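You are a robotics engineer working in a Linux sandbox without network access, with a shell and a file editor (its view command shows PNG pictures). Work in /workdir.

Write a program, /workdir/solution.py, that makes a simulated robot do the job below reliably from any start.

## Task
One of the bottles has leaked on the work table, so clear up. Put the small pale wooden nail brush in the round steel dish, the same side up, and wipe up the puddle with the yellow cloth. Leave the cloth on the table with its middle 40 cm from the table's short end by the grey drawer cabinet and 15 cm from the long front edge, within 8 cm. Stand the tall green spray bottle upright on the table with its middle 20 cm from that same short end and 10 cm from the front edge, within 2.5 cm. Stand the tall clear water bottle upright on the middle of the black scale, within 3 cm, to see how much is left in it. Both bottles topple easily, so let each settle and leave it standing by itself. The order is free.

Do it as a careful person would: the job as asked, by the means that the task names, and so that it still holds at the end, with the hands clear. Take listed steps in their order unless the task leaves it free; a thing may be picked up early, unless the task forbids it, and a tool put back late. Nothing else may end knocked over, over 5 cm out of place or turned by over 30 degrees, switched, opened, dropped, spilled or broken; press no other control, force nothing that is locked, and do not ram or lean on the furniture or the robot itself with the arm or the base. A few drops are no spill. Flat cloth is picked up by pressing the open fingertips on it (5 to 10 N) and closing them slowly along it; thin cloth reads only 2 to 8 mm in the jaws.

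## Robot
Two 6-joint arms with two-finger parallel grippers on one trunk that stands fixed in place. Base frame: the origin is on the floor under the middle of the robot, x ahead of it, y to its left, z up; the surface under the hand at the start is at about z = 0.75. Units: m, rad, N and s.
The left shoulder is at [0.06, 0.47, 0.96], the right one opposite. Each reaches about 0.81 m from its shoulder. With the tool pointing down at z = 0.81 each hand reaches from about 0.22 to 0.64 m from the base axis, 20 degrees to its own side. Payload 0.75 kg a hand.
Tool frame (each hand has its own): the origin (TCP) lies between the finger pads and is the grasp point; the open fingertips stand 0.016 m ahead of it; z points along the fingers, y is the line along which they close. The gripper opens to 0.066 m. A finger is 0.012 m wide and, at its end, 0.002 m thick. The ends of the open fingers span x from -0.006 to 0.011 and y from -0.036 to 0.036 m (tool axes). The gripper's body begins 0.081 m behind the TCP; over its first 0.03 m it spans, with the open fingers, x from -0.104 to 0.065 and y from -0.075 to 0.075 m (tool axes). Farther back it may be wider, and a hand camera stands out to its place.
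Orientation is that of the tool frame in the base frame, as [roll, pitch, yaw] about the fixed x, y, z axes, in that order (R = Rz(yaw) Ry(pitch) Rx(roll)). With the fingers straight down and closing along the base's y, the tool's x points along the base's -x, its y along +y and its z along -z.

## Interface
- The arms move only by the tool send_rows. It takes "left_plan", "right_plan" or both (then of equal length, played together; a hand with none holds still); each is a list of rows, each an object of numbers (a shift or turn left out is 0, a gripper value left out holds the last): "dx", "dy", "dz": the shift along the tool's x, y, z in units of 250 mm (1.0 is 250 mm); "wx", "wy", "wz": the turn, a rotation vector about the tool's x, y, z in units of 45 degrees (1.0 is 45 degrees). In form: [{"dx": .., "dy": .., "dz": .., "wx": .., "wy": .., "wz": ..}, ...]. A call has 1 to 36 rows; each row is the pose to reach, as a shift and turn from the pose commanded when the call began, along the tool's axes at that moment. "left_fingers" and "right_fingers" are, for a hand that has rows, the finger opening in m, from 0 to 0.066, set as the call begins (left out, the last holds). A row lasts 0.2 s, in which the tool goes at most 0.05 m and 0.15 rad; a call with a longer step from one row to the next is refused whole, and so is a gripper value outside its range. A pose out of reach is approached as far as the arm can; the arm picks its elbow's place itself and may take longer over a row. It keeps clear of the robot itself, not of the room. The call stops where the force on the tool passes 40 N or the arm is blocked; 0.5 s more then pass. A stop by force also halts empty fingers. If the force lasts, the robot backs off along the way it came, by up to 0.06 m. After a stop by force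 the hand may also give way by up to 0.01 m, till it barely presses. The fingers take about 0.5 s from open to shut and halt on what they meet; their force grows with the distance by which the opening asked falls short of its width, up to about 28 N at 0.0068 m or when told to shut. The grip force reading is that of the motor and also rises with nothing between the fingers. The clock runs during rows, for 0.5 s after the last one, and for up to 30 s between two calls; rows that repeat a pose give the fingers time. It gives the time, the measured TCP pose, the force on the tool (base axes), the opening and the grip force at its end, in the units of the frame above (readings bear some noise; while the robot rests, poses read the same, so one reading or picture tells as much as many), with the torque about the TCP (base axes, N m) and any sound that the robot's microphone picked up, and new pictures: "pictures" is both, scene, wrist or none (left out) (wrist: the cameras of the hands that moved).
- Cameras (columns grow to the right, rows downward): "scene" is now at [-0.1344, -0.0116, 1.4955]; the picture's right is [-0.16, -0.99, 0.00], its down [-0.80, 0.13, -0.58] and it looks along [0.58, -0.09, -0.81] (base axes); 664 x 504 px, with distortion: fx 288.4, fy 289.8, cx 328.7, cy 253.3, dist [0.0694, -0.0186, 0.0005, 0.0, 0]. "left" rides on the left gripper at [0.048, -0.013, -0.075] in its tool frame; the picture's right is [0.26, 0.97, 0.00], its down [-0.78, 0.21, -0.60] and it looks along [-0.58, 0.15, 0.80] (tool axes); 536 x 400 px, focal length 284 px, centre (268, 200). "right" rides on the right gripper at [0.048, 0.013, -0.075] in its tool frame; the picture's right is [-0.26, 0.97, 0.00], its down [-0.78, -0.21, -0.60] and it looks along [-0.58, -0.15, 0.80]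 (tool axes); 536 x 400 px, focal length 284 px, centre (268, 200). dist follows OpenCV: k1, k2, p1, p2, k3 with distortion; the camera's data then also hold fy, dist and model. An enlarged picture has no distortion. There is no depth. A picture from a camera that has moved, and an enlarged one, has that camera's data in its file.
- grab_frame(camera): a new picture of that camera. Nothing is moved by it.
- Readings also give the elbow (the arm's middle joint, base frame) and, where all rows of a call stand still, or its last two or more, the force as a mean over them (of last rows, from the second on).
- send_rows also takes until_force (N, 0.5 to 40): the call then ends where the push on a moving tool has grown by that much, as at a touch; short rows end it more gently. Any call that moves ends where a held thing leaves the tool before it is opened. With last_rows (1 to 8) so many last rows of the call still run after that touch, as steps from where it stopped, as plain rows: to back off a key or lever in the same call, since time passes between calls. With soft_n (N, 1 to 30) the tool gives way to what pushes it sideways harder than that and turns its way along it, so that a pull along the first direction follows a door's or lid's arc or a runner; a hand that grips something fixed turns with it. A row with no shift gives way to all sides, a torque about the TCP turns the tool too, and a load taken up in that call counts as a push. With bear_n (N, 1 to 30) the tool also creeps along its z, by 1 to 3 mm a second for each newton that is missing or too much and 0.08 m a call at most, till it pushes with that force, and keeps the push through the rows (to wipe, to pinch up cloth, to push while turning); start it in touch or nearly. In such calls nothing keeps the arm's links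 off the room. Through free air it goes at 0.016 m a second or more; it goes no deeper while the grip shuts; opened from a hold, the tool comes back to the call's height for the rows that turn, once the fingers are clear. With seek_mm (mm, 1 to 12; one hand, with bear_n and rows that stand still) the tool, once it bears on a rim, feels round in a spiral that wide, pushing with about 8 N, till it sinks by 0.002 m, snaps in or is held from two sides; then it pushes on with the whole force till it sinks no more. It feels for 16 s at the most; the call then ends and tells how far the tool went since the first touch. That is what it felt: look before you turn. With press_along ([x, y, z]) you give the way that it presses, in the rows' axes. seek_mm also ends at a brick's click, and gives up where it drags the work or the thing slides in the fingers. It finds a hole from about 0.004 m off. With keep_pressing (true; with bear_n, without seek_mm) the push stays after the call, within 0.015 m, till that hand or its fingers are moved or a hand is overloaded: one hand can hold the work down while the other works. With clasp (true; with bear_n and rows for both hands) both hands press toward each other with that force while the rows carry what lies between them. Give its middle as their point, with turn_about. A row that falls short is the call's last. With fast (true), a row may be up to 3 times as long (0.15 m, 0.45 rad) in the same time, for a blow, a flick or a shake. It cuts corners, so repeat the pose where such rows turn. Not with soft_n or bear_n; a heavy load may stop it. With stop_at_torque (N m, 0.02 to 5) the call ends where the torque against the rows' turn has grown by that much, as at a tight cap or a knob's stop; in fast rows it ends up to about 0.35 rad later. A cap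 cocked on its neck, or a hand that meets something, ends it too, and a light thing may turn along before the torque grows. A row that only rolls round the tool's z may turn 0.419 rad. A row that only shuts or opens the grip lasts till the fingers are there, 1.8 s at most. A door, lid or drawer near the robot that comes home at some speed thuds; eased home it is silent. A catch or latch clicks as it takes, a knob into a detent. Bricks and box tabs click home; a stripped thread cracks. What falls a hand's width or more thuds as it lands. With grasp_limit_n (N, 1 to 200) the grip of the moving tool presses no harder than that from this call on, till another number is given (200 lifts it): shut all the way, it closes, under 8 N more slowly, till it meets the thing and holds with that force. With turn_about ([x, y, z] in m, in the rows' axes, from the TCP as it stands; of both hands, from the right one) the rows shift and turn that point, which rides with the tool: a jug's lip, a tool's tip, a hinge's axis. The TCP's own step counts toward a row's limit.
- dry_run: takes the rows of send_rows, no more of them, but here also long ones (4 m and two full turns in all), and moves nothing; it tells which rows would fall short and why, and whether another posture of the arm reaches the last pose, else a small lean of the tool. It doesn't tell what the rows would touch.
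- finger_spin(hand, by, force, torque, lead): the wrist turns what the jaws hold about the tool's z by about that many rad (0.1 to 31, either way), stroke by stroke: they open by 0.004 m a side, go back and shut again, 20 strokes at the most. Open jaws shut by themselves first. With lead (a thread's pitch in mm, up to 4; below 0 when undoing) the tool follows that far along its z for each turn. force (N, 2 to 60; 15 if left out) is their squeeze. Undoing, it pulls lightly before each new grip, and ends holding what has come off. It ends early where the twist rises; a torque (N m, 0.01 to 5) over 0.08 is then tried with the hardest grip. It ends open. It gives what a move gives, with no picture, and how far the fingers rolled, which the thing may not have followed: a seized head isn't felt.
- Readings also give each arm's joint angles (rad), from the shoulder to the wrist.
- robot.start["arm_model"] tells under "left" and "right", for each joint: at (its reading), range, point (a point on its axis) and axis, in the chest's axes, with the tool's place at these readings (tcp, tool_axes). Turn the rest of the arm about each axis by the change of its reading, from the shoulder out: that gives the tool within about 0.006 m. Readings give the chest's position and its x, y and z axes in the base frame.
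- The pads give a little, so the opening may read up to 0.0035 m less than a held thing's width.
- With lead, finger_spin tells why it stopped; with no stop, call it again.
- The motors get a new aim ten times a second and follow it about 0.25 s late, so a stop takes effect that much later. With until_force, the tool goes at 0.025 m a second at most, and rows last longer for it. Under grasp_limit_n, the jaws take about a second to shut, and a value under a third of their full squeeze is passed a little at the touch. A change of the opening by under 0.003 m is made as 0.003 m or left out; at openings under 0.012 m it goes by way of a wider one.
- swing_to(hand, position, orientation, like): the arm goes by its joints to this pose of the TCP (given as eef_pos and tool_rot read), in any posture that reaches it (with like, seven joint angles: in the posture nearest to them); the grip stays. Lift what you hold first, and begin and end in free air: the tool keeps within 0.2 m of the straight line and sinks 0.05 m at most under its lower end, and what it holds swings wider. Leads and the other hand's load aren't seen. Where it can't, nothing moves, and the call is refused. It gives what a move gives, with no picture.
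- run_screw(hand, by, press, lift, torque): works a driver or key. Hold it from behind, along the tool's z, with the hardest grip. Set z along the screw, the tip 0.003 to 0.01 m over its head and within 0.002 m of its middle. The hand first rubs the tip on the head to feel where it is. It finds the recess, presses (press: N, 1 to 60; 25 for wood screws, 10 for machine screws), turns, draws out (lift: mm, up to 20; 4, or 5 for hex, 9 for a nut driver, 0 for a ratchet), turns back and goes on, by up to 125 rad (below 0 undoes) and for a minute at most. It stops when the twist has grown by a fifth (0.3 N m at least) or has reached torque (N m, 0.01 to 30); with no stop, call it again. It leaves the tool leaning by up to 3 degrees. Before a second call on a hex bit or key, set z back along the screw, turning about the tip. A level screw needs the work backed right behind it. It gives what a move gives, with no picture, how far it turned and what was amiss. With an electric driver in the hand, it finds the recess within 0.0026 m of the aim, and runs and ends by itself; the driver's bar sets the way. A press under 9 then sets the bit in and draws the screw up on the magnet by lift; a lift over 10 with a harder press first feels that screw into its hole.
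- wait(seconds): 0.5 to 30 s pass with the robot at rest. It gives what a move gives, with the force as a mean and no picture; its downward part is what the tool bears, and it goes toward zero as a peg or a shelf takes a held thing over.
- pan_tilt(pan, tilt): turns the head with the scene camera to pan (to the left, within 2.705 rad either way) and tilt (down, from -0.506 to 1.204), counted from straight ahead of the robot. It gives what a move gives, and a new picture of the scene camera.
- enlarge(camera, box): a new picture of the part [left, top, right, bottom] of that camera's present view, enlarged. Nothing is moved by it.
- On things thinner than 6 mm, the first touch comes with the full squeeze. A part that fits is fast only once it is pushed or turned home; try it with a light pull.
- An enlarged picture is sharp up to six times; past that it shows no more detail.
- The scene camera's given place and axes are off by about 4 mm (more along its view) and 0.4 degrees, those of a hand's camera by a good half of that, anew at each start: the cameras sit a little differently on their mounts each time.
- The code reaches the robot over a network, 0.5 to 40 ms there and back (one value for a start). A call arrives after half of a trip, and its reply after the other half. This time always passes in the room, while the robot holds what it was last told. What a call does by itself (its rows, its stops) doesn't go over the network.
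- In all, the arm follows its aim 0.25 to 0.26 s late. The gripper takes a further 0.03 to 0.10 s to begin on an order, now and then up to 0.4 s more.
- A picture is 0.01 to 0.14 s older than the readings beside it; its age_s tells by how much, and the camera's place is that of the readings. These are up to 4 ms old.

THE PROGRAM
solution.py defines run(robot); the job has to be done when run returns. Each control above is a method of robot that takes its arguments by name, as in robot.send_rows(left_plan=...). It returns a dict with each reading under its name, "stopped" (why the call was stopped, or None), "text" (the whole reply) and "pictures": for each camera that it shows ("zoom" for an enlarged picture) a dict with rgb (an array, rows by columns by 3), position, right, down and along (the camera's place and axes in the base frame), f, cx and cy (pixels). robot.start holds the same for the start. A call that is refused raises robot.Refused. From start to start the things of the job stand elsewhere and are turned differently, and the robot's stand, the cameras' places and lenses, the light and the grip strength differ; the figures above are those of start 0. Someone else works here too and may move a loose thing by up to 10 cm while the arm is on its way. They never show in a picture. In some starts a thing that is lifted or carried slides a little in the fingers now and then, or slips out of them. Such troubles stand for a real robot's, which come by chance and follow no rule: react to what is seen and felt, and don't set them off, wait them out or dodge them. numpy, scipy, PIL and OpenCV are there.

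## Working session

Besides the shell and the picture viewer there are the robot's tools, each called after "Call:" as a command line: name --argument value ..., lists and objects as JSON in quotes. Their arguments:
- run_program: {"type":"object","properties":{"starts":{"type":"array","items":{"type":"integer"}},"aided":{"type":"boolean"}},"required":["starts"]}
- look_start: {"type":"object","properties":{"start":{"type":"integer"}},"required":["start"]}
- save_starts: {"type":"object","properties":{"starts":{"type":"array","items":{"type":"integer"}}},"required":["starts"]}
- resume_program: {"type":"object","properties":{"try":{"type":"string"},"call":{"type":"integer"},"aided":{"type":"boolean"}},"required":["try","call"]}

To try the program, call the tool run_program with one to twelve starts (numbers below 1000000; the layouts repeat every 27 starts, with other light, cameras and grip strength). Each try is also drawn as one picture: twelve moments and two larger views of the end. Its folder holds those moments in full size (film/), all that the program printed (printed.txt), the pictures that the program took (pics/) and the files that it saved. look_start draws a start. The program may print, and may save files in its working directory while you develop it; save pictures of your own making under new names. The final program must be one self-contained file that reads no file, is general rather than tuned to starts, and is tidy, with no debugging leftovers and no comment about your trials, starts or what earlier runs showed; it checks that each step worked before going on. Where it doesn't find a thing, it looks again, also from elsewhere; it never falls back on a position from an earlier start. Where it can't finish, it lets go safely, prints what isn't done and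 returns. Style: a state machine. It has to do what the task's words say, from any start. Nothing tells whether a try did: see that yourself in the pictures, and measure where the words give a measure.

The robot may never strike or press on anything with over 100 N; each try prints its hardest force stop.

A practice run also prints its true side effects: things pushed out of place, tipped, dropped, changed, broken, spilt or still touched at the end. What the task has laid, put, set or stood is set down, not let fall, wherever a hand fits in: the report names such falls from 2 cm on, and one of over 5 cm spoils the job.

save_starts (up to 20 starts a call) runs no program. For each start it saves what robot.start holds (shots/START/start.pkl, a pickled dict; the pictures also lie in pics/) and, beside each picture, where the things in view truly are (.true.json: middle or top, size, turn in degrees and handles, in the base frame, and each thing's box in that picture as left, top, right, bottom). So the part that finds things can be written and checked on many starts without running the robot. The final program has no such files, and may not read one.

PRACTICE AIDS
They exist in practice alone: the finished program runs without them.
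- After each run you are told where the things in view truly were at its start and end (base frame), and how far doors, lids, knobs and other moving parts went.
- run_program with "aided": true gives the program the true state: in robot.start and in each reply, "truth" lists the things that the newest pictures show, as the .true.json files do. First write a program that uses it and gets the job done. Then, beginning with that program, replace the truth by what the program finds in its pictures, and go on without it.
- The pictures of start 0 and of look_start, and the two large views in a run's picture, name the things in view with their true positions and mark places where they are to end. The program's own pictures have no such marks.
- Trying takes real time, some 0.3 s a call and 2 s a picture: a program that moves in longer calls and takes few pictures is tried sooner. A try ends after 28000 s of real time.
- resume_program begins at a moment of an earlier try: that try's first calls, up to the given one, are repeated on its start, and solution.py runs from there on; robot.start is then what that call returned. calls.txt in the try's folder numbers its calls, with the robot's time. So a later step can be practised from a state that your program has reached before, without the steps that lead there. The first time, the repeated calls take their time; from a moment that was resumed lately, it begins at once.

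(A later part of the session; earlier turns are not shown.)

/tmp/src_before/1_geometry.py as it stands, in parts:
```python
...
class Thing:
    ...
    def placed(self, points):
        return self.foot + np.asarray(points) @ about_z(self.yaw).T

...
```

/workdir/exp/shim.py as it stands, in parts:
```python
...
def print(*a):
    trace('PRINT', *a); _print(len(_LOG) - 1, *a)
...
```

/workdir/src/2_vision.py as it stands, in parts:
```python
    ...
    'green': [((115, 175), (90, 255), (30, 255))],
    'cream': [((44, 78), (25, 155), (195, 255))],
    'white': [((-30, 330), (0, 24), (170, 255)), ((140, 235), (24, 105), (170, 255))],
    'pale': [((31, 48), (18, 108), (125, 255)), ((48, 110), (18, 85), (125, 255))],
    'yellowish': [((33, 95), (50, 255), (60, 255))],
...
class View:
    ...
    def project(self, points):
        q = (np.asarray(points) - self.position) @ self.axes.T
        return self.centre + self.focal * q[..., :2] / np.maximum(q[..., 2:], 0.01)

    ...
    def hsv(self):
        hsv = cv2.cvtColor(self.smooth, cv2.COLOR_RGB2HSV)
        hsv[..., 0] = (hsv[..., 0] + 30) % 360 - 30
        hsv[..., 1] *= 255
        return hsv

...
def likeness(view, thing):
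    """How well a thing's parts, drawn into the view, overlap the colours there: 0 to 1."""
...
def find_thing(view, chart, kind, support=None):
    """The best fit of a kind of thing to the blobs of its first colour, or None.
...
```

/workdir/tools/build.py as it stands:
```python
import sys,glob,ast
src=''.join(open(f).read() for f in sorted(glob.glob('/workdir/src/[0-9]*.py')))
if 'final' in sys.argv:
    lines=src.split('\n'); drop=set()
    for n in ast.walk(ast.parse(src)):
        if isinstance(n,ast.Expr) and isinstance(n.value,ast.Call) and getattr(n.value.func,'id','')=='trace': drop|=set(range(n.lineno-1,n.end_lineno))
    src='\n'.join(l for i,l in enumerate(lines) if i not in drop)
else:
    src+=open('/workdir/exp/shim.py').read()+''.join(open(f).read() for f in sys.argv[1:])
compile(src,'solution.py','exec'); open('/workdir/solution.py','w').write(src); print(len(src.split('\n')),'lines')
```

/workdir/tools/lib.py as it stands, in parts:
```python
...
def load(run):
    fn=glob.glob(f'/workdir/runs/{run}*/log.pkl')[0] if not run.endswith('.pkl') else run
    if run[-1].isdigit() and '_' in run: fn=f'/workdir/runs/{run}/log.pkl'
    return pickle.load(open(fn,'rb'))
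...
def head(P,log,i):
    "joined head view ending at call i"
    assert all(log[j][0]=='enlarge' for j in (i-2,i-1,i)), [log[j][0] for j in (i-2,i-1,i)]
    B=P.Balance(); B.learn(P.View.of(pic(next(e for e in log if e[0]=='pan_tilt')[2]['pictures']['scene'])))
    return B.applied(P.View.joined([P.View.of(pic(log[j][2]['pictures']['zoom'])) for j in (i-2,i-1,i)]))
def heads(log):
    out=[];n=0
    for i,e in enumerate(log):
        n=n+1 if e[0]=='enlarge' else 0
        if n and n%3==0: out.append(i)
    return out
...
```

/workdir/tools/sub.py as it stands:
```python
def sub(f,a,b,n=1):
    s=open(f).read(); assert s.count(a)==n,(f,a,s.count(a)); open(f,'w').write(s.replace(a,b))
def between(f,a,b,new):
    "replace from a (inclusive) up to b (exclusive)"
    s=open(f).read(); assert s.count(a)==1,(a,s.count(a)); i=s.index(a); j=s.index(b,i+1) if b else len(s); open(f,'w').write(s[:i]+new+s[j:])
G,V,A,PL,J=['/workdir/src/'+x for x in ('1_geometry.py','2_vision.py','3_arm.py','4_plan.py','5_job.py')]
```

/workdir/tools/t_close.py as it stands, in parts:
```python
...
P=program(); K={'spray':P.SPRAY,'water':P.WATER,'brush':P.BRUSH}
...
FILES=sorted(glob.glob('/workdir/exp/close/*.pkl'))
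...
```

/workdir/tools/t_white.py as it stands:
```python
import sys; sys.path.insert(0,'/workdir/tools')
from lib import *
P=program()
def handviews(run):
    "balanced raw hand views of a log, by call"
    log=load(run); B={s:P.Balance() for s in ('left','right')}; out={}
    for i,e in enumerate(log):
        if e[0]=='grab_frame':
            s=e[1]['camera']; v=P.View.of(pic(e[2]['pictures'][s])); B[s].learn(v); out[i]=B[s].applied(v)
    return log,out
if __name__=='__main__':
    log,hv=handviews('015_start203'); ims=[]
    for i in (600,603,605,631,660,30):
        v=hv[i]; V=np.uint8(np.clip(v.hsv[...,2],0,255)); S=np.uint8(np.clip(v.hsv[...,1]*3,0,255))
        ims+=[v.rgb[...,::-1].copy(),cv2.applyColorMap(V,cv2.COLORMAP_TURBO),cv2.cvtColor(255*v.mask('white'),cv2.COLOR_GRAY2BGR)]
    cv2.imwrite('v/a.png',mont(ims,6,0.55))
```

```bash
cd /workdir && cat > /tmp/w.py <<'E'
import sys,os; sys.path.insert(0,'/workdir/tools')
from t_close import *
from show_fit import panel
np.set_printoptions(precision=0,suppress=True,linewidth=200)
def one(run):
    log=load(run); hs=heads(log); out=[]
    for h in (hs[0],hs[-1]):
        v=head(P,log,h); t=P.find_thing(v,v,P.SPRAY)
        if t is None: out.append('none'); continue
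        pts=t.placed(np.array([[x,y,0.225] for x in np.linspace(-0.025,0.015,12) for y in np.linspace(-.007,.007,6)])); px=np.rint(v.project(pts)).astype(int)
        out.append('%.2f %s'%(P.likeness(v,t),np.median(v.hsv[px[:,1],px[:,0]],axis=0)))
    return run,out
from multiprocessing import Pool
with Pool(2,maxtasksperchild=4) as p:
    for r in p.map(one,[os.path.basename(f)[:-4] for f in FILES],1): print(*r)
E
python /tmp/w.py
```

```text
014_start0 ['0.78 [182.  17. 236.]', '0.71 [174.   4. 236.]']
014_start22 ['0.71 [180.  12. 255.]', '0.72 [170.   0. 255.]']
014_start24 ['0.79 [189.  33. 215.]', '0.78 [189.  34. 215.]']
015_start200 ['0.79 [189.  32. 237.]', '0.70 [ 47.   5. 245.]']
015_start202 ['0.79 [195.  41. 213.]', '0.72 [189.   4. 223.]']
015_start203 ['0.78 [195.  35. 220.]', '0.68 [205.  14. 222.]']
015_start204 ['0.78 [172.  19. 199.]', '0.73 [ 27.  10. 206.]']
015_start207 ['0.73 [191.  13. 243.]', '0.71 [209.   4. 242.]']
015_start209 ['0.80 [183.39436  28.19545 231.43481]', '0.72 [ 39.28338     9.0245075 239.53876  ]']
015_start23 ['0.75 [178.99405   18.758585 211.39523 ]', '0.70 [153.24731     2.7122326 211.86395  ]']
015_start24 ['0.79 [189.97038   34.007095 214.74954 ]', '0.71 [ 21.642216    8.5091915 226.59329  ]']
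019_start203 ['0.78 [195.52808   36.746754 220.07599 ]', '0.75 [205.30927   10.954695 222.00414 ]']
019_start30 ['0.79 [190.06769   31.327839 253.13098 ]', '0.71 [ 60.075367    1.0486841 254.59984  ]']
019_start310 ['0.78 [192.58603   23.244717 197.82138 ]', '0.69 [199.93213    6.087914 200.97229 ]']
019_start312 ['0.79 [190.42323  33.76185 223.48792]', '0.72 [ 28.633917  13.061737 244.81798 ]']
019_start313 ['0.81 [166.87753   29.082207 245.50354 ]', '0.71 [ 29.48836   15.921416 254.11394 ]']
019_start319 ['0.71 [180.         9.415737 254.99998 ]', '0.72 [0.0000000e+00 8.8501046e-04 2.5499966e+02]']
019_start322 ['0.75 [159.62943  37.75026 232.97552]', '0.56 [ 73.306946  24.849297 243.91518 ]']
019_start358 ['0.76 [172.05573   24.964603 232.61673 ]', '0.74 [ 31.28235    14.0585575 241.9935   ]']
020_start310 ['0.78 [192.57536   23.305641 199.18716 ]', '0.69 [204.2886      5.7614584 201.0375   ]']
020_start322 ['0.76 [162.72612   39.811077 230.33403 ]', 'none']
020_start323 ['0.74 [212.13727  26.10411 220.90681]', '0.68 [212.57425  26.07724 220.67133]']
020_start343 ['0.76 [180.0029    22.626413 254.99998 ]', '0.70 [4.7976501e+01 2.7694898e-03 2.5499945e+02]']
020_start351 ['0.79 [177.55206   19.443314 232.61195 ]', '0.72 [ 44.993298    2.1736825 233.18648  ]']
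020_start353 ['0.78 [178.96687   16.793205 200.10297 ]', '0.73 [ 30.805836    5.0891857 203.37883  ]']
020_start411 ['0.73 [188.14676  16.0784  226.15854]', '0.69 [ 48.25607     3.4672022 227.99094  ]']
020_start412 ['0.77 [182.35516   28.843569 230.97734 ]', '0.74 [ 76.57782    2.371653 232.84409 ]']
021_start540 ['0.76 [175.27899   17.150164 233.42445 ]', '0.69 [172.28214   14.539532 232.83243 ]']
021_start541 ['0.79 [155.39789   15.048757 200.85675 ]', '0.72 [ 29.836102  12.351603 205.51144 ]']
021_start542 ['0.78 [169.43655   26.804808 206.41278 ]', '0.73 [ 31.529636  10.286411 209.73117 ]']
021_start544 ['0.79 [188.88675   32.951477 225.97075 ]', '0.71 [ 33.297096  10.101873 235.767   ]']
021_start545 ['0.77 [168.86876  10.74566 211.3648 ]', '0.71 [ 28.567675   6.214995 214.98709 ]']
021_start546 ['0.74 [187.94232    7.127807 210.75464 ]', '0.71 [ 29.9563      3.5837178 211.59402  ]']
021_start547 ['0.77 [185.6554    27.070293 235.12692 ]', '0.73 [ 31.728987   9.202537 242.38647 ]']
```

```bash
cd /workdir && python - <<'E'
import sys; sys.path.insert(0,'tools')
from sub import *
sub(V,"""    'cream': [((44, 78), (25, 155), (195, 255))],
    'white': [((-30, 330), (0, 24), (170, 255)), ((140, 235), (24, 105), (170, 255))],
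""","""    'cream': [((44, 78), (38, 155), (195, 255))],
    'white': [((-30, 330), (0, 38), (170, 255)), ((90, 260), (38, 60), (170, 255)),
              ((160, 235), (60, 105), (170, 255))],
""")
E
python tools/t_fit.py; python /tmp/w.py | sed 's/\[\([0-9. e+-]*\)\]//g' | awk '{printf "%s %s %s | ", $1,$2,$4}'
```

```text
('015_start200', 86, 'brush', 'refit') 0.75 11.1 4.0
('015_start203', 134, 'water', 'refit') 0.70 8.3 0.0
('015_start203', 605, 'spray', 'refit') 0.54 10.2 3.0
('015_start204', 225, 'spray', 'last') 0.68 7.6 8.5
('015_start207', 135, 'brush', 'last') 0.83 13.5 3.4
('015_start23', 164, 'spray', 'last') 0.71 8.4 5.2
('019_start203', 83, 'brush', 'refit') 0.82 8.2 3.2
('019_start203', 158, 'spray', 'last') 0.68 10.3 9.9
('020_start310', 86, 'brush', 'refit') 0.84 19.1 0.3
('021_start540', 87, 'brush', 'refit') 0.83 10.4 0.9
('021_start541', 17, 'water', 'refit') 0.43 5.8 0.0
('021_start541', 211, 'spray', 'last') 0.69 9.8 9.5
('021_start545', 351, 'spray', 'refit') 0.61 10.2 1.4
('brush', 'last') 36 score [0.6  0.89 0.94] pos [ 0.6   1.26  3.25 13.46] yaw [0.67 2.79 3.36]
('brush', 'refit') 80 score [0.75 0.91 0.93] pos [ 0.52  1.98  9.6  19.06] yaw [0.52 1.67 4.02]
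('spray', 'last') 59 score [0.54 0.66 0.71] pos [ 1.81  5.61  8.74 10.34] yaw [ 0.71  8.04 11.38]
('spray', 'refit') 146 score [0.54 0.64 0.71] pos [ 0.57  2.42  6.08 10.2 ] yaw [0.68 1.77 4.86]
('water', 'last') 35 score [0.75 0.83 0.9 ] pos [0.73 1.88 2.44 5.84] yaw [0. 0. 0.]
('water', 'refit') 83 score [0.43 0.81 0.88] pos [0.49 1.43 4.51 8.33] yaw [0. 0. 0.]
014_start0 ['0.79 '0.71 | 014_start22 ['0.71 '0.72 | 014_start24 ['0.79 '0.78 | 015_start200 ['0.79 '0.70 | 015_start202 ['0.79 '0.72 | 015_start203 ['0.78 '0.68 | 015_start204 ['0.78 '0.73 | 015_start207 ['0.73 '0.71 | 015_start209 ['0.80 '0.72 | 015_start23 ['0.75 '0.70 | 015_start24 ['0.79 '0.71 | 019_start203 ['0.78 '0.74 | 019_start30 ['0.79 '0.72 | 019_start310 ['0.78 '0.69 | 019_start312 ['0.79 '0.73 | 019_start313 ['0.81 '0.71 | 019_start319 ['0.71 '0.72 | 019_start322 ['0.79 '0.74 | 019_start358 ['0.77 '0.74 | 020_start310 ['0.78 '0.69 | 020_start322 ['0.79 '0.75 | 020_start323 ['0.74 '0.68 | 020_start343 ['0.77 '0.70 | 020_start351 ['0.79 '0.72 | 020_start353 ['0.78 '0.73 | 020_start411 ['0.73 '0.69 | 020_start412 ['0.77 '0.74 | 021_start540 ['0.76 '0.69 | 021_start541 ['0.79 '0.72 | 021_start542 ['0.79 '0.73 | 021_start544 ['0.79 '0.71 | 021_start545 ['0.77 '0.71 | 021_start546 ['0.74 '0.71 | 021_start547 ['0.77 '0.73 | 
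```

```bash
cd /workdir && python - <<'E'
import sys; sys.path.insert(0,'tools')
from sub import *
sub(V,"""    'cream': [((44, 78), (38, 155), (195, 255))],
    'white': [((-30, 330), (0, 38), (170, 255)), ((90, 260), (38, 60), (170, 255)),
              ((160, 235), (60, 105), (170, 255))],
""","""    'cream': [((44, 78), (25, 155), (195, 255))],
    'white': [((-30, 330), (0, 32), (170, 255)), ((85, 260), (32, 60), (170, 255)),
              ((160, 235), (60, 105), (170, 255))],
""")
E
python tools/t_fit.py | grep spray; python /tmp/w.py | sed 's/\[\([0-9. e+-]*\)\]//g' | awk '{print $4,$1}' | sort | head -4
```

```text
('015_start204', 225, 'spray', 'last') 0.68 7.8 8.5
('015_start23', 164, 'spray', 'last') 0.71 8.2 5.6
('019_start203', 158, 'spray', 'last') 0.68 9.9 9.9
('021_start541', 211, 'spray', 'last') 0.70 8.1 9.4
('spray', 'last') 59 score [0.54 0.67 0.71] pos [1.8  5.92 8.12 9.94] yaw [ 0.9   8.04 11.38]
('spray', 'refit') 146 score [0.53 0.66 0.71] pos [0.57 1.45 3.9  6.19] yaw [0.63 1.61 3.42]
'0.68 015_start203
'0.68 020_start323
'0.69 019_start310
'0.69 020_start310
```

```bash
cd /workdir && python tools/build.py
```

```text
1487 lines
```

Call:
run_program --starts '[548,549,550,551,552,553,554,555]' --aided true

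```text
start 548: the program ran to its end; ended at 441 s after 468 calls; force stops 0; side effects: none; picture: runs/022_start548/film.png
truly, at the start (base frame, m): soot brush middle [0.282, 0.138, 0.767], turned 33.0 degrees; dish top [0.552, 0.336, 0.764], turned 139.0 degrees; yellow wiping cloth middle [0.598, 0.128, 0.751], its own corners [[0.509, 0.221, 0.751], [0.504, 0.044, 0.752], [0.681, 0.037, 0.751], [0.687, 0.214, 0.751]], 100% lying open; work table front strip top [0.35, -0.14, 0.75], turned -90.0 degrees; surface cleaner middle [0.289, -0.129, 0.862], turned 0.0 degrees; water bottle middle [0.39, -0.18, 0.856], turned -90.0 degrees; kitchen scale pan top [0.378, -0.34, 0.768], turned -90.0 degrees; surface cleaner trigger middle [0.259, -0.129, 0.93], turned to -0.0 degrees (shut 0.0, open 20.0); lid middle [0.39, -0.18, 0.96], turned -90.0 degrees; aluminium block middle [0.522, -0.075, 0.76], turned -101.0 degrees; aluminium block middle [0.534, -0.007, 0.76], turned -63.0 degrees; kitchen scale middle [0.36, -0.34, 0.759], turned -90.0 degrees; steel tag middle [0.527, -0.167, 0.755], turned -99.0 degrees; steel parts dish middle [0.552, 0.336, 0.771], turned 139.0 degrees; steel tag middle [0.527, -0.233, 0.755], turned -84.0 degrees; kitchen scale tare button middle [0.274, -0.395, 0.769], slid to -0.0 (shut 0.0, open 0.002)
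truly, at the end (base frame, m): soot brush middle [0.567, 0.336, 0.781], turned 68.0 degrees; dish top [0.552, 0.336, 0.764], turned 139.0 degrees; yellow wiping cloth middle [0.366, 0.048, 0.76], its own corners [[0.403, 0.059, 0.751], [0.314, 0.081, 0.752], [0.351, -0.03, 0.751], [0.378, 0.049, 0.754]], 33% lying open; work table front strip top [0.35, -0.14, 0.75], turned -90.0 degrees; surface cleaner middle [0.318, 0.226, 0.862], turned 100.0 degrees; water bottle middle [0.372, -0.34, 0.874], turned -73.0 degrees; lid middle [0.372, -0.34, 0.978], turned -73.0 degrees; surface cleaner trigger middle [0.324, 0.195, 0.93], turned to -0.0 degrees (shut 0.0, open 20.0); tray side clamp middle [0.39, -0.735, 0.976], slid to 0.0 (shut 0.0, open 0.064); kitchen scale tare button middle [0.274, -0.395, 0.769], slid to -0.0 (shut 0.0, open 0.002); kitchen scale middle [0.36, -0.34, 0.759], turned -90.0 degrees; steel parts dish middle [0.552, 0.336, 0.771], turned 139.0 degrees
truly, parts that move: surface cleaner trigger turns from 0 (shut) to 20 (open) degrees: -0 at the start, -0 to -0 on the way, -0 at the end; kitchen scale tare button slides from 0 (shut) to 2 (open) mm: -0 at the start, -0 to -0 on the way, -0 at the end; tray side clamp slides from 0 (shut) to 64 (open) mm: 0 at the start, 0 to 0 on the way, 0 at the end; bath start button slides from 0 (shut) to 2 (open) mm: -0 at the start, -0 to -0 on the way, -0 at the end; bath lid turns from 0 (shut) to 100 (open) degrees: -0 at the start, -0 to -0 on the way, -0 at the end
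30 carry: the water bottle has slid in the fingers
142 carry: the brush has slid in the fingers
160 approach: the brush is no longer where it was
355 carry: the spray bottle has slid in the fingers
468 The job is done.

start 549: the program ran to its end; ended at 334 s after 346 calls; force stops 0; side effects: none; picture: runs/022_start549/film.png
truly, at the start (base frame, m): soot brush middle [0.355, 0.178, 0.767], turned 147.0 degrees; dish top [0.544, 0.39, 0.764], turned 68.0 degrees; yellow wiping cloth middle [0.598, 0.178, 0.751], its own corners [[0.509, 0.271, 0.751], [0.504, 0.094, 0.752], [0.681, 0.087, 0.751], [0.687, 0.264, 0.751]], 100% lying open; work table front strip top [0.35, -0.09, 0.75], turned -90.0 degrees; surface cleaner middle [0.341, -0.02, 0.862], turned 0.0 degrees; water bottle middle [0.39, -0.13, 0.856], turned -90.0 degrees; kitchen scale pan top [0.378, -0.29, 0.768], turned -90.0 degrees; lid middle [0.39, -0.13, 0.96], turned -90.0 degrees; surface cleaner trigger middle [0.31, -0.02, 0.93], turned to -0.0 degrees (shut 0.0, open 20.0); kitchen scale middle [0.36, -0.29, 0.759], turned -90.0 degrees; steel tag middle [0.527, -0.117, 0.755], turned -99.0 degrees; aluminium block middle [0.522, -0.025, 0.76], turned -101.0 degrees; steel tag middle [0.527, -0.183, 0.755], turned -84.0 degrees; steel parts dish middle [0.544, 0.39, 0.771], turned 68.0 degrees; kitchen scale tare button middle [0.274, -0.345, 0.769], slid to -0.0 (shut 0.0, open 0.002); steel tag middle [0.527, -0.249, 0.755], turned -73.0 degrees
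truly, at the end (base frame, m): soot brush middle [0.54, 0.385, 0.781], turned 96.0 degrees; dish top [0.544, 0.39, 0.764], turned 68.0 degrees; yellow wiping cloth middle [0.361, 0.105, 0.762], its own corners [[0.33, 0.13, 0.753], [0.328, 0.068, 0.752], [0.421, 0.06, 0.757], [0.337, 0.104, 0.751]], 23% lying open; work table front strip top [0.35, -0.09, 0.75], turned -90.0 degrees; surface cleaner middle [0.324, 0.272, 0.862], turned -120.0 degrees; water bottle middle [0.373, -0.292, 0.874], turned -90.0 degrees; lid middle [0.373, -0.292, 0.978], turned -90.0 degrees; surface cleaner trigger middle [0.339, 0.298, 0.93], turned to -0.0 degrees (shut 0.0, open 20.0); tray side clamp middle [0.391, -0.685, 0.976], slid to 0.0 (shut 0.0, open 0.064); kitchen scale tare button middle [0.274, -0.345, 0.769], slid to -0.0 (shut 0.0, open 0.002); kitchen scale middle [0.36, -0.29, 0.759], turned -90.0 degrees; steel parts dish middle [0.544, 0.39, 0.771], turned 68.0 degrees
truly, parts that move: surface cleaner trigger turns from 0 (shut) to 20 (open) degrees: -0 at the start, -0 to -0 on the way, -0 at the end; kitchen scale tare button slides from 0 (shut) to 2 (open) mm: -0 at the start, -0 to -0 on the way, -0 at the end; tray side clamp slides from 0 (shut) to 64 (open) mm: 0 at the start, 0 to 0 on the way, 0 at the end; bath start button slides from 0 (shut) to 2 (open) mm: -0 at the start, -0 to -0 on the way, -0 at the end; bath lid turns from 0 (shut) to 100 (open) degrees: -0 at the start, -0 to -0 on the way, -0 at the end
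78 approach: the brush is no longer where it was
346 The job is done.

start 550: the program ran to its end; ended at 264 s after 281 calls; force stops 0; side effects: none; picture: runs/022_start550/film.png
truly, at the start (base frame, m): soot brush middle [0.418, 0.231, 0.767], turned 43.0 degrees; dish top [0.671, 0.377, 0.764], turned -144.0 degrees; yellow wiping cloth middle [0.648, 0.178, 0.751], its own corners [[0.559, 0.271, 0.751], [0.554, 0.094, 0.752], [0.731, 0.087, 0.751], [0.737, 0.264, 0.751]], 100% lying open; work table front strip top [0.4, -0.09, 0.75], turned -90.0 degrees; surface cleaner middle [0.357, -0.03, 0.862], turned 0.0 degrees; water bottle middle [0.44, -0.13, 0.856], turned -90.0 degrees; kitchen scale pan top [0.428, -0.29, 0.768], turned -90.0 degrees; lid middle [0.44, -0.13, 0.96], turned -90.0 degrees; surface cleaner trigger middle [0.327, -0.03, 0.93], turned to -0.0 degrees (shut 0.0, open 20.0); kitchen scale middle [0.41, -0.29, 0.759], turned -90.0 degrees; kitchen scale tare button middle [0.324, -0.345, 0.769], slid to -0.0 (shut 0.0, open 0.002); steel tag middle [0.577, -0.117, 0.755], turned -99.0 degrees; aluminium block middle [0.572, -0.025, 0.76], turned -101.0 degrees; steel tag middle [0.577, -0.183, 0.755], turned -84.0 degrees; steel tag middle [0.577, -0.249, 0.755], turned -73.0 degrees; aluminium block middle [0.584, 0.043, 0.76], turned -63.0 degrees
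truly, at the end (base frame, m): soot brush middle [0.671, 0.368, 0.781], turned -9.0 degrees; dish top [0.671, 0.377, 0.764], turned -144.0 degrees; yellow wiping cloth middle [0.429, 0.086, 0.759], its own corners [[0.348, 0.058, 0.752], [0.459, 0.069, 0.76], [0.438, 0.057, 0.751], [0.397, 0.107, 0.751]], 31% lying open; work table front strip top [0.4, -0.09, 0.75], turned -90.0 degrees; surface cleaner middle [0.375, 0.269, 0.862], turned 0.0 degrees; water bottle middle [0.424, -0.292, 0.874], turned -90.0 degrees; kitchen scale pan top [0.428, -0.29, 0.768], turned -90.0 degrees; lid middle [0.424, -0.292, 0.978], turned -90.0 degrees; surface cleaner trigger middle [0.344, 0.269, 0.93], turned to -0.0 degrees (shut 0.0, open 20.0); tray side clamp middle [0.44, -0.685, 0.976], slid to 0.0 (shut 0.0, open 0.064); kitchen scale tare button middle [0.324, -0.345, 0.769], slid to -0.0 (shut 0.0, open 0.002); kitchen scale middle [0.41, -0.29, 0.759], turned -90.0 degrees
truly, parts that move: surface cleaner trigger turns from 0 (shut) to 20 (open) degrees: -0 at the start, -0 to -0 on the way, -0 at the end; kitchen scale tare button slides from 0 (shut) to 2 (open) mm: -0 at the start, -0 to -0 on the way, -0 at the end; tray side clamp slides from 0 (shut) to 64 (open) mm: 0 at the start, 0 to 0 on the way, 0 at the end; bath start button slides from 0 (shut) to 2 (open) mm: -0 at the start, -0 to -0 on the way, -0 at the end; bath lid turns from 0 (shut) to 100 (open) degrees: -0 at the start, -0 to -0 on the way, -0 at the end
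281 The job is done.

start 551: the program ran to its end; ended at 272 s after 272 calls; force stops 0; side effects: none; picture: runs/022_start551/film.png
truly, at the start (base frame, m): soot brush middle [0.343, 0.275, 0.767], turned -169.0 degrees; dish top [0.483, 0.389, 0.764], turned -93.0 degrees; yellow wiping cloth middle [0.598, 0.178, 0.751], its own corners [[0.509, 0.271, 0.751], [0.504, 0.094, 0.752], [0.681, 0.087, 0.751], [0.687, 0.264, 0.751]], 100% lying open; work table front strip top [0.35, -0.09, 0.75], turned -90.0 degrees; surface cleaner middle [0.341, -0.03, 0.862], turned 0.0 degrees; water bottle middle [0.39, -0.13, 0.856], turned -90.0 degrees; kitchen scale pan top [0.378, -0.29, 0.768], turned -90.0 degrees; surface cleaner trigger middle [0.311, -0.03, 0.93], turned to -0.0 degrees (shut 0.0, open 20.0); lid middle [0.39, -0.13, 0.96], turned -90.0 degrees; kitchen scale middle [0.36, -0.29, 0.759], turned -90.0 degrees; aluminium block middle [0.522, -0.025, 0.76], turned -101.0 degrees; steel tag middle [0.527, -0.117, 0.755], turned -99.0 degrees; aluminium block middle [0.534, 0.043, 0.76], turned -63.0 degrees; kitchen scale tare button middle [0.274, -0.345, 0.769], slid to -0.0 (shut 0.0, open 0.002); steel tag middle [0.527, -0.183, 0.755], turned -84.0 degrees; brass disc middle [0.577, -0.107, 0.755], turned -90.0 degrees
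truly, at the end (base frame, m): soot brush middle [0.483, 0.388, 0.781], turned -169.0 degrees; dish top [0.483, 0.389, 0.764], turned -93.0 degrees; yellow wiping cloth middle [0.366, 0.085, 0.762], its own corners [[0.325, 0.036, 0.751], [0.352, 0.063, 0.761], [0.43, 0.114, 0.751], [0.309, 0.093, 0.751]], 27% lying open; work table front strip top [0.35, -0.09, 0.75], turned -90.0 degrees; surface cleaner middle [0.329, 0.268, 0.862], turned 1.0 degrees; water bottle middle [0.376, -0.286, 0.874], turned -92.0 degrees; lid middle [0.376, -0.286, 0.978], turned -92.0 degrees; surface cleaner trigger middle [0.298, 0.268, 0.93], turned to -0.0 degrees (shut 0.0, open 20.0); tray side clamp middle [0.39, -0.685, 0.976], slid to 0.0 (shut 0.0, open 0.064); kitchen scale tare button middle [0.274, -0.345, 0.769], slid to -0.0 (shut 0.0, open 0.002); steel parts dish middle [0.483, 0.389, 0.771], turned -93.0 degrees; kitchen scale middle [0.36, -0.29, 0.759], turned -90.0 degrees
truly, parts that move: surface cleaner trigger turns from 0 (shut) to 20 (open) degrees: -0 at the start, -0 to -0 on the way, -0 at the end; kitchen scale tare button slides from 0 (shut) to 2 (open) mm: -0 at the start, -0 to -0 on the way, -0 at the end; tray side clamp slides from 0 (shut) to 64 (open) mm: 0 at the start, 0 to 0 on the way, 0 at the end; bath start button slides from 0 (shut) to 2 (open) mm: -0 at the start, -0 to -0 on the way, -0 at the end; bath lid turns from 0 (shut) to 100 (open) degrees: -0 at the start, -0 to -0 on the way, -0 at the end
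272 The job is done.

start 552: the program ran to its end; ended at 481 s after 469 calls; force stops 0; side effects: none; picture: runs/022_start552/film.png
truly, at the start (base frame, m): soot brush middle [0.445, 0.26, 0.767], turned 169.0 degrees; dish top [0.422, 0.407, 0.764], turned -179.0 degrees; yellow wiping cloth middle [0.598, 0.178, 0.751], its own corners [[0.509, 0.271, 0.751], [0.504, 0.094, 0.752], [0.681, 0.087, 0.751], [0.687, 0.264, 0.751]], 100% lying open; work table front strip top [0.35, -0.09, 0.75], turned -90.0 degrees; surface cleaner middle [0.414, -0.045, 0.862], turned 0.0 degrees; water bottle middle [0.39, -0.13, 0.856], turned -90.0 degrees; kitchen scale pan top [0.378, -0.29, 0.768], turned -90.0 degrees; surface cleaner trigger middle [0.384, -0.045, 0.93], turned to -0.0 degrees (shut 0.0, open 20.0); lid middle [0.39, -0.13, 0.96], turned -90.0 degrees; aluminium block middle [0.522, -0.025, 0.76], turned -101.0 degrees; aluminium block middle [0.534, 0.043, 0.76], turned -63.0 degrees; steel tag middle [0.527, -0.117, 0.755], turned -99.0 degrees; steel tag middle [0.527, -0.183, 0.755], turned -84.0 degrees; kitchen scale middle [0.36, -0.29, 0.759], turned -90.0 degrees; tray of blanks middle [0.575, -0.185, 0.757], turned -90.0 degrees; steel tag middle [0.527, -0.249, 0.755], turned -73.0 degrees
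truly, at the end (base frame, m): soot brush middle [0.445, 0.26, 0.767], turned 169.0 degrees; dish top [0.422, 0.407, 0.764], turned -179.0 degrees; yellow wiping cloth middle [0.375, 0.057, 0.759], its own corners [[0.318, 0.094, 0.751], [0.382, 0.022, 0.751], [0.416, 0.11, 0.751], [0.354, 0.035, 0.751]], 34% lying open; work table front strip top [0.35, -0.09, 0.75], turned -90.0 degrees; surface cleaner middle [0.324, 0.275, 0.862], turned 0.0 degrees; water bottle middle [0.376, -0.292, 0.874], turned -85.0 degrees; kitchen scale pan top [0.378, -0.29, 0.768], turned -90.0 degrees; lid middle [0.376, -0.292, 0.978], turned -85.0 degrees; surface cleaner trigger middle [0.294, 0.275, 0.93], turned to -0.0 degrees (shut 0.0, open 20.0); tray side clamp middle [0.39, -0.685, 0.976], slid to 0.0 (shut 0.0, open 0.064); steel parts dish middle [0.422, 0.407, 0.771], turned -179.0 degrees; kitchen scale tare button middle [0.274, -0.345, 0.769], slid to -0.0 (shut 0.0, open 0.002); kitchen scale middle [0.36, -0.29, 0.759], turned -90.0 degrees
truly, parts that move: surface cleaner trigger turns from 0 (shut) to 20 (open) degrees: -0 at the start, -0 to -0 on the way, -0 at the end; tray side clamp slides from 0 (shut) to 64 (open) mm: 0 at the start, 0 to 0 on the way, 0 at the end; kitchen scale tare button slides from 0 (shut) to 2 (open) mm: -0 at the start, -0 to -0 on the way, -0 at the end; bath start button slides from 0 (shut) to 2 (open) mm: -0 at the start, -0 to -0 on the way, -0 at the end; bath lid turns from 0 (shut) to 100 (open) degrees: -0 at the start, -0 to -0 on the way, -0 at the end
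32 carry: the water bottle has slid in the fingers
63 carry: the water bottle has slid in the fingers
94 carry: the water bottle has slid in the fingers
183 approach: the brush is no longer where it was
198 approach: the brush is no longer where it was
216 approach: the brush is no longer where it was
233 approach: the brush is no longer where it was
251 approach: the brush is no longer where it was
266 approach: the brush is no longer where it was
283 approach: the brush is no longer where it was
469 Not done: the brush is not in its place.

start 553: the program ran to its end; ended at 288 s after 302 calls; force stops 0; side effects: none; picture: runs/022_start553/film.png
truly, at the start (base frame, m): soot brush middle [0.493, 0.151, 0.767], turned 132.0 degrees; dish top [0.545, 0.401, 0.764], turned -89.0 degrees; yellow wiping cloth middle [0.648, 0.228, 0.751], its own corners [[0.559, 0.321, 0.751], [0.554, 0.144, 0.752], [0.731, 0.137, 0.751], [0.737, 0.314, 0.751]], 100% lying open; work table front strip top [0.4, -0.04, 0.75], turned -90.0 degrees; surface cleaner middle [0.481, 0.041, 0.862], turned 0.0 degrees; water bottle middle [0.44, -0.08, 0.856], turned -90.0 degrees; kitchen scale pan top [0.428, -0.24, 0.768], turned -90.0 degrees; lid middle [0.44, -0.08, 0.96], turned -90.0 degrees; surface cleaner trigger middle [0.45, 0.041, 0.93], turned to -0.0 degrees (shut 0.0, open 20.0); kitchen scale middle [0.41, -0.24, 0.759], turned -90.0 degrees; kitchen scale tare button middle [0.324, -0.295, 0.769], slid to -0.0 (shut 0.0, open 0.002); steel tag middle [0.577, -0.067, 0.755], turned -99.0 degrees; aluminium block middle [0.572, 0.025, 0.76], turned -101.0 degrees; steel tag middle [0.577, -0.133, 0.755], turned -84.0 degrees; steel parts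 dish middle [0.545, 0.401, 0.771], turned -89.0 degrees; steel tag middle [0.577, -0.199, 0.755], turned -73.0 degrees
truly, at the end (base frame, m): soot brush middle [0.552, 0.404, 0.781], turned 133.0 degrees; dish top [0.546, 0.401, 0.764], turned -89.0 degrees; yellow wiping cloth middle [0.418, 0.122, 0.759], its own corners [[0.457, 0.114, 0.751], [0.385, 0.17, 0.756], [0.442, 0.114, 0.751], [0.453, 0.093, 0.751]], 30% lying open; work table front strip top [0.4, -0.04, 0.75], turned -90.0 degrees; surface cleaner middle [0.371, 0.328, 0.862], turned -1.0 degrees; water bottle middle [0.424, -0.242, 0.874], turned -93.0 degrees; kitchen scale pan top [0.428, -0.24, 0.768], turned -90.0 degrees; surface cleaner trigger middle [0.34, 0.328, 0.93], turned to -0.0 degrees (shut 0.0, open 20.0); lid middle [0.424, -0.242, 0.978], turned -93.0 degrees; tray side clamp middle [0.44, -0.635, 0.976], slid to 0.0 (shut 0.0, open 0.064); kitchen scale tare button middle [0.324, -0.295, 0.769], slid to -0.0 (shut 0.0, open 0.002); steel parts dish middle [0.546, 0.401, 0.771], turned -89.0 degrees; kitchen scale middle [0.41, -0.24, 0.759], turned -90.0 degrees
truly, parts that move: surface cleaner trigger turns from 0 (shut) to 20 (open) degrees: -0 at the start, -0 to -0 on the way, -0 at the end; kitchen scale tare button slides from 0 (shut) to 2 (open) mm: -0 at the start, -0 to -0 on the way, -0 at the end; laptop tray turns from 0 (shut) to 40 (open) degrees: -0 at the start, -0 to -0 on the way, -0 at the end; tray side clamp slides from 0 (shut) to 64 (open) mm: 0 at the start, 0 to 0 on the way, 0 at the end; bath start button slides from 0 (shut) to 2 (open) mm: -0 at the start, -0 to -0 on the way, -0 at the end; bath lid turns from 0 (shut) to 100 (open) degrees: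 -0 at the start, -0 to -0 on the way, -0 at the end
302 The job is done.

start 554: the program ran to its end; ended at 265 s after 277 calls; force stops 0; side effects: none; picture: runs/022_start554/film.png
truly, at the start (base frame, m): soot brush middle [0.462, 0.277, 0.767], turned -154.0 degrees; dish top [0.629, 0.429, 0.764], turned 59.0 degrees; yellow wiping cloth middle [0.648, 0.228, 0.751], its own corners [[0.559, 0.321, 0.751], [0.554, 0.144, 0.752], [0.731, 0.137, 0.751], [0.737, 0.314, 0.751]], 100% lying open; work table front strip top [0.4, -0.04, 0.75], turned -90.0 degrees; surface cleaner middle [0.421, 0.011, 0.862], turned 0.0 degrees; water bottle middle [0.44, -0.08, 0.856], turned -90.0 degrees; kitchen scale pan top [0.428, -0.24, 0.768], turned -90.0 degrees; surface cleaner trigger middle [0.39, 0.011, 0.93], turned to -0.0 degrees (shut 0.0, open 20.0); lid middle [0.44, -0.08, 0.96], turned -90.0 degrees; kitchen scale middle [0.41, -0.24, 0.759], turned -90.0 degrees; kitchen scale tare button middle [0.324, -0.295, 0.769], slid to -0.0 (shut 0.0, open 0.002); aluminium block middle [0.584, 0.093, 0.76], turned -63.0 degrees; aluminium block middle [0.572, 0.025, 0.76], turned -101.0 degrees; steel tag middle [0.577, -0.067, 0.755], turned -99.0 degrees; steel parts dish middle [0.629, 0.429, 0.771], turned 59.0 degrees; steel tag middle [0.577, -0.133, 0.755], turned -84.0 degrees
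truly, at the end (base frame, m): soot brush middle [0.633, 0.425, 0.781], turned -155.0 degrees; dish top [0.629, 0.429, 0.764], turned 59.0 degrees; yellow wiping cloth middle [0.433, 0.122, 0.76], its own corners [[0.476, 0.172, 0.751], [0.371, 0.136, 0.752], [0.453, 0.091, 0.752], [0.446, 0.153, 0.751]], 28% lying open; work table front strip top [0.4, -0.04, 0.75], turned -90.0 degrees; surface cleaner middle [0.378, 0.32, 0.862], turned 0.0 degrees; water bottle middle [0.426, -0.241, 0.874], turned -90.0 degrees; kitchen scale pan top [0.428, -0.24, 0.768], turned -90.0 degrees; surface cleaner trigger middle [0.347, 0.321, 0.93], turned to -0.0 degrees (shut 0.0, open 20.0); lid middle [0.426, -0.241, 0.978], turned -90.0 degrees; tray side clamp middle [0.44, -0.635, 0.976], slid to 0.0 (shut 0.0, open 0.064); kitchen scale tare button middle [0.324, -0.295, 0.769], slid to -0.0 (shut 0.0, open 0.002); kitchen scale middle [0.41, -0.24, 0.759], turned -90.0 degrees
truly, parts that move: surface cleaner trigger turns from 0 (shut) to 20 (open) degrees: -0 at the start, -0 to -0 on the way, -0 at the end; kitchen scale tare button slides from 0 (shut) to 2 (open) mm: -0 at the start, -0 to -0 on the way, -0 at the end; tray side clamp slides from 0 (shut) to 64 (open) mm: 0 at the start, 0 to 0 on the way, 0 at the end; laptop tray turns from 0 (shut) to 40 (open) degrees: -0 at the start, -0 to -0 on the way, -0 at the end; bath start button slides from 0 (shut) to 2 (open) mm: -0 at the start, -0 to -0 on the way, -0 at the end; bath lid turns from 0 (shut) to 100 (open) degrees: -0 at the start, -0 to -0 on the way, -0 at the end
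277 The job is done.

start 555: the program ran to its end; ended at 279 s after 233 calls; force stops 0; side effects: none; picture: runs/022_start555/film.png
truly, at the start (base frame, m): soot brush middle [0.414, 0.188, 0.767], turned 39.0 degrees; dish top [0.625, 0.382, 0.764], turned -121.0 degrees; yellow wiping cloth middle [0.648, 0.178, 0.751], its own corners [[0.559, 0.271, 0.751], [0.554, 0.094, 0.752], [0.731, 0.087, 0.751], [0.737, 0.264, 0.751]], 100% lying open; work table front strip top [0.4, -0.09, 0.75], turned -90.0 degrees; surface cleaner middle [0.435, -0.046, 0.862], turned 0.0 degrees; water bottle middle [0.44, -0.13, 0.856], turned -90.0 degrees; kitchen scale pan top [0.428, -0.29, 0.768], turned -90.0 degrees; lid middle [0.44, -0.13, 0.96], turned -90.0 degrees; surface cleaner trigger middle [0.405, -0.046, 0.93], turned to -0.0 degrees (shut 0.0, open 20.0); kitchen scale middle [0.41, -0.29, 0.759], turned -90.0 degrees; kitchen scale tare button middle [0.324, -0.345, 0.769], slid to -0.0 (shut 0.0, open 0.002); steel tag middle [0.577, -0.117, 0.755], turned -99.0 degrees; aluminium block middle [0.572, -0.025, 0.76], turned -101.0 degrees; steel tag middle [0.577, -0.183, 0.755], turned -84.0 degrees; steel tag middle [0.577, -0.249, 0.755], turned -73.0 degrees; aluminium block middle [0.584, 0.043, 0.76], turned -63.0 degrees
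truly, at the end (base frame, m): soot brush middle [0.634, 0.391, 0.781], turned 4.0 degrees; dish top [0.625, 0.382, 0.764], turned -121.0 degrees; yellow wiping cloth middle [0.411, 0.054, 0.763], its own corners [[0.438, 0.019, 0.753], [0.436, 0.047, 0.751], [0.425, 0.115, 0.751], [0.379, 0.046, 0.753]], 27% lying open; work table front strip top [0.4, -0.09, 0.75], turned -90.0 degrees; surface cleaner middle [0.435, -0.046, 0.862], turned 0.0 degrees; water bottle middle [0.422, -0.296, 0.874], turned -89.0 degrees; kitchen scale pan top [0.428, -0.29, 0.768], turned -90.0 degrees; lid middle [0.422, -0.296, 0.978], turned -89.0 degrees; tray side clamp middle [0.44, -0.685, 0.976], slid to 0.0 (shut 0.0, open 0.064); kitchen scale tare button middle [0.324, -0.345, 0.769], slid to -0.0 (shut 0.0, open 0.002); kitchen scale middle [0.41, -0.29, 0.759], turned -90.0 degrees; surface cleaner trigger middle [0.405, -0.046, 0.93], turned to -0.0 degrees (shut 0.0, open 20.0)
truly, parts that move: surface cleaner trigger turns from 0 (shut) to 20 (open) degrees: -0 at the start, -0 to -0 on the way, -0 at the end; kitchen scale tare button slides from 0 (shut) to 2 (open) mm: -0 at the start, -0 to -0 on the way, -0 at the end; tray side clamp slides from 0 (shut) to 64 (open) mm: 0 at the start, 0 to 0 on the way, 0 at the end; bath start button slides from 0 (shut) to 2 (open) mm: -0 at the start, -0 to -0 on the way, -0 at the end; bath lid turns from 0 (shut) to 100 (open) degrees: -0 at the start, -0 to -0 on the way, -0 at the end
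33 carry: the water bottle has slid in the fingers
233 Not done: the spray bottle is not in its place.
```

```bash
cd /workdir && grep -E "refit|last|PRINT| move |find brush" runs/022_start552/trace.txt | awk '$1>150 && $1<290' | cut -c1-200; grep things runs/022_start552/trace.txt | tail -n 3 | head -1 | cut -c1-500; echo; grep -E "PRINT| move |find |state|table" runs/022_start555/trace.txt | grep -v "find dish" | awk '$1>120 || $1<12' | cut -c1-200;  grep things runs/022_start555/trace.txt | cut -c1-500
```

```text
168 find brush 0.903
168 move brush left [0.4435 0.2597 0.775 ] -0.191 0.150 [0.42  0.404 0.789] -0.191 2 0.430
175 refit 0.740 [ 5.0622 -4.4327  0.    ] 3.033
179 refit 0.608 [10.0084 -2.1291  0.    ] 0.636
181 refit 0.731 [-12.4017   1.8857   0.    ] 0.796
183 refit 0.459 [45.0074 -5.7287  0.    ] 1.343
183 PRINT approach: the brush is no longer where it was
191 find brush 0.900
191 move brush left [0.4435 0.2596 0.775 ] -0.187 0.300 [0.42  0.404 0.789] -0.187 2 0.610
198 refit 0.411 [42.2685 -8.9022  0.    ] 9.200
198 PRINT approach: the brush is no longer where it was
206 find brush 0.904
206 move brush left [0.4439 0.2593 0.775 ] -0.196 0.150 [0.42  0.404 0.789] -0.196 2 0.829
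213 refit 0.625 [10.3242 -4.6303  0.    ] 4.232
216 refit 0.479 [35.2054 -4.8784  0.    ] -0.200
216 PRINT approach: the brush is no longer where it was
224 find brush 0.901
224 move brush left [0.4434 0.2597 0.775 ] -0.189 0.300 [0.42  0.404 0.789] -0.189 2 1.010
231 refit 0.691 [ 4.3868 -4.7616  0.    ] 2.973
233 refit 0.380 [40.6807 -5.6537  0.    ] 3.061
233 PRINT approach: the brush is no longer where it was
241 find brush 0.901
241 move brush left [0.4435 0.2596 0.775 ] -0.212 0.150 [0.42  0.404 0.789] -0.212 2 1.228
248 refit 0.693 [ 5.139 -3.296  0.   ] 4.603
251 refit 0.430 [48.2938 -7.0507  0.    ] 1.655
251 PRINT approach: the brush is no longer where it was
259 find brush 0.903
259 move brush left [0.4435 0.2597 0.775 ] -0.190 0.300 [0.42  0.404 0.789] -0.190 2 1.410
266 refit 0.273 [ 47.3645 -12.5572   0.    ] 7.290
266 PRINT approach: the brush is no longer where it was
274 find brush 0.904
274 move brush left [0.4434 0.2596 0.775 ] -0.186 0.150 [0.42  0.404 0.789] -0.186 2 1.630
281 refit 0.739 [ 3.823  -3.7716  0.    ] 2.658
283 refit 0.575 [37.6913 -5.4521  0.    ] 1.466
283 PRINT approach: the brush is no longer where it was
463 things {'scale': (array([ 0.3581, -0.2932,  0.75  ]), 0.043687025427662646), 'dish': (array([0.42 , 0.404, 0.75 ]), 0.0), 'brush': (array([0.4448, 0.2598, 0.75  ]), -10.698052391548142), 'water bottle': (array([ 0.3753, -0.2962,  0.768 ]), 0.0), 'spray bottle': (array([0.3214, 0.2769, 0.75  ]), 4.293734154195497)}

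0 state survey
7 find water bottle 0.840
7 find scale 0.904
7 find water bottle 0.840
7 find spray bottle 0.786
7 find brush 0.906
9 table Table(corner=array([0.2749, 0.4703, 0.75  ]), inward=-0.008726646259971549)
9 state choose
9 state approach
9 move water bottle right [ 0.4435 -0.1407  0.955 ] 1.571 0.000 [ 0.4238 -0.3036  0.973 ] 1.271 2 0.210
122 state carry
177 state set_down
184 state survey
188 find water bottle 0.801
188 find scale 0.864
188 find water bottle 0.813
188 find spray bottle 0.780
188 find brush 0.952
188 state choose
188 state pinch
188 move cloth left [0.646 0.17  0.768] -0.473 0.550 [0.3391 0.0645 0.768 ] 1.571 2 0.000
202 state wipe
210 state inspect
214 state lay_down
223 state survey
227 find water bottle 0.800
227 find scale 0.864
227 find water bottle 0.813
227 find spray bottle 0.783
227 find brush 0.951
227 state choose
227 state survey
230 find water bottle 0.801
230 find scale 0.863
230 find water bottle 0.813
230 find spray bottle 0.782
230 find brush 0.952
230 state choose
230 state survey
233 find water bottle 0.801
233 find scale 0.863
233 find water bottle 0.814
233 find spray bottle 0.781
233 find brush 0.954
233 state choose
233 state finish
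233 PRINT Not done: the spray bottle is not in its place.
9 things {'scale': (array([ 0.4078, -0.3036,  0.75  ]), 0.01733569868200614), 'water bottle': (array([ 0.4435, -0.1407,  0.75  ]), 0.0), 'spray bottle': (array([ 0.4366, -0.0543,  0.75  ]), 1.0604473869696147), 'dish': (array([0.63 , 0.378, 0.75 ]), 0.0), 'brush': (array([0.4155, 0.1853, 0.75  ]), 38.25099430594904)}
43 things {'scale': (array([ 0.4065, -0.3034,  0.75  ]), 0.19042419136351876), 'spray bottle': (array([ 0.4368, -0.0542,  0.75  ]), 0.4858132312838209), 'dish': (array([0.63, 0.38, 0.75]), 0.0), 'brush': (array([0.4156, 0.1853, 0.75  ]), 38.339892734078916), 'water bottle': (array([ 0.453 , -0.1392,  0.75  ]), 0.0)}
105 things {'scale': (array([ 0.4066, -0.3034,  0.75  ]), 0.15208757450111227), 'spray bottle': (array([ 0.4368, -0.0544,  0.75  ]), 1.1618473630535373), 'dish': (array([0.63 , 0.378, 0.75 ]), 0.0), 'brush': (array([0.4156, 0.185 , 0.75  ]), 38.15829206351264), 'water bottle': (array([ 0.4264, -0.3126,  0.768 ]), 0.0)}
188 things {'scale': (array([ 0.4064, -0.3036,  0.75  ]), 0.2516278918412274), 'spray bottle': (array([ 0.4367, -0.0542,  0.75  ]), 1.1645907019388122), 'dish': (array([0.63 , 0.378, 0.75 ]), 0.0), 'water bottle': (array([ 0.4266, -0.3125,  0.768 ]), 0.0), 'brush': (array([0.6389, 0.3918, 0.764 ]), 3.7390489299641114)}
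227 things {'scale': (array([ 0.4065, -0.3032,  0.75  ]), 0.18042296102646363), 'spray bottle': (array([ 0.4368, -0.0543,  0.75  ]), 0.6629778314535124), 'dish': (array([0.63 , 0.378, 0.75 ]), 0.0), 'water bottle': (array([ 0.4263, -0.3125,  0.768 ]), 0.0), 'brush': (array([0.6389, 0.3917, 0.764 ]), 3.526674408041145)}
230 things {'scale': (array([ 0.4065, -0.3031,  0.75  ]), 0.22776762194313538), 'spray bottle': (array([ 0.4368, -0.0543,  0.75  ]), 1.2983544798353), 'dish': (array([0.63 , 0.378, 0.75 ]), 0.0), 'water bottle': (array([ 0.4261, -0.3125,  0.768 ]), 0.0), 'brush': (array([0.6392, 0.3915, 0.764 ]), 3.6805877489650967)}
233 things {'scale': (array([ 0.4064, -0.3035,  0.75  ]), 0.138681732605829), 'spray bottle': (array([ 0.4369, -0.0543,  0.75  ]), 0.9100060889495107), 'dish': (array([0.63 , 0.378, 0.75 ]), 0.0), 'water bottle': (array([ 0.4267, -0.3125,  0.768 ]), 0.0), 'brush': (array([0.6397, 0.3921, 0.764 ]), 182.995246139619)}
```

```bash
cd /workdir && python tools/show_fit.py 022_start552 brush 183,198,216,233
```

```text
(no output)
```

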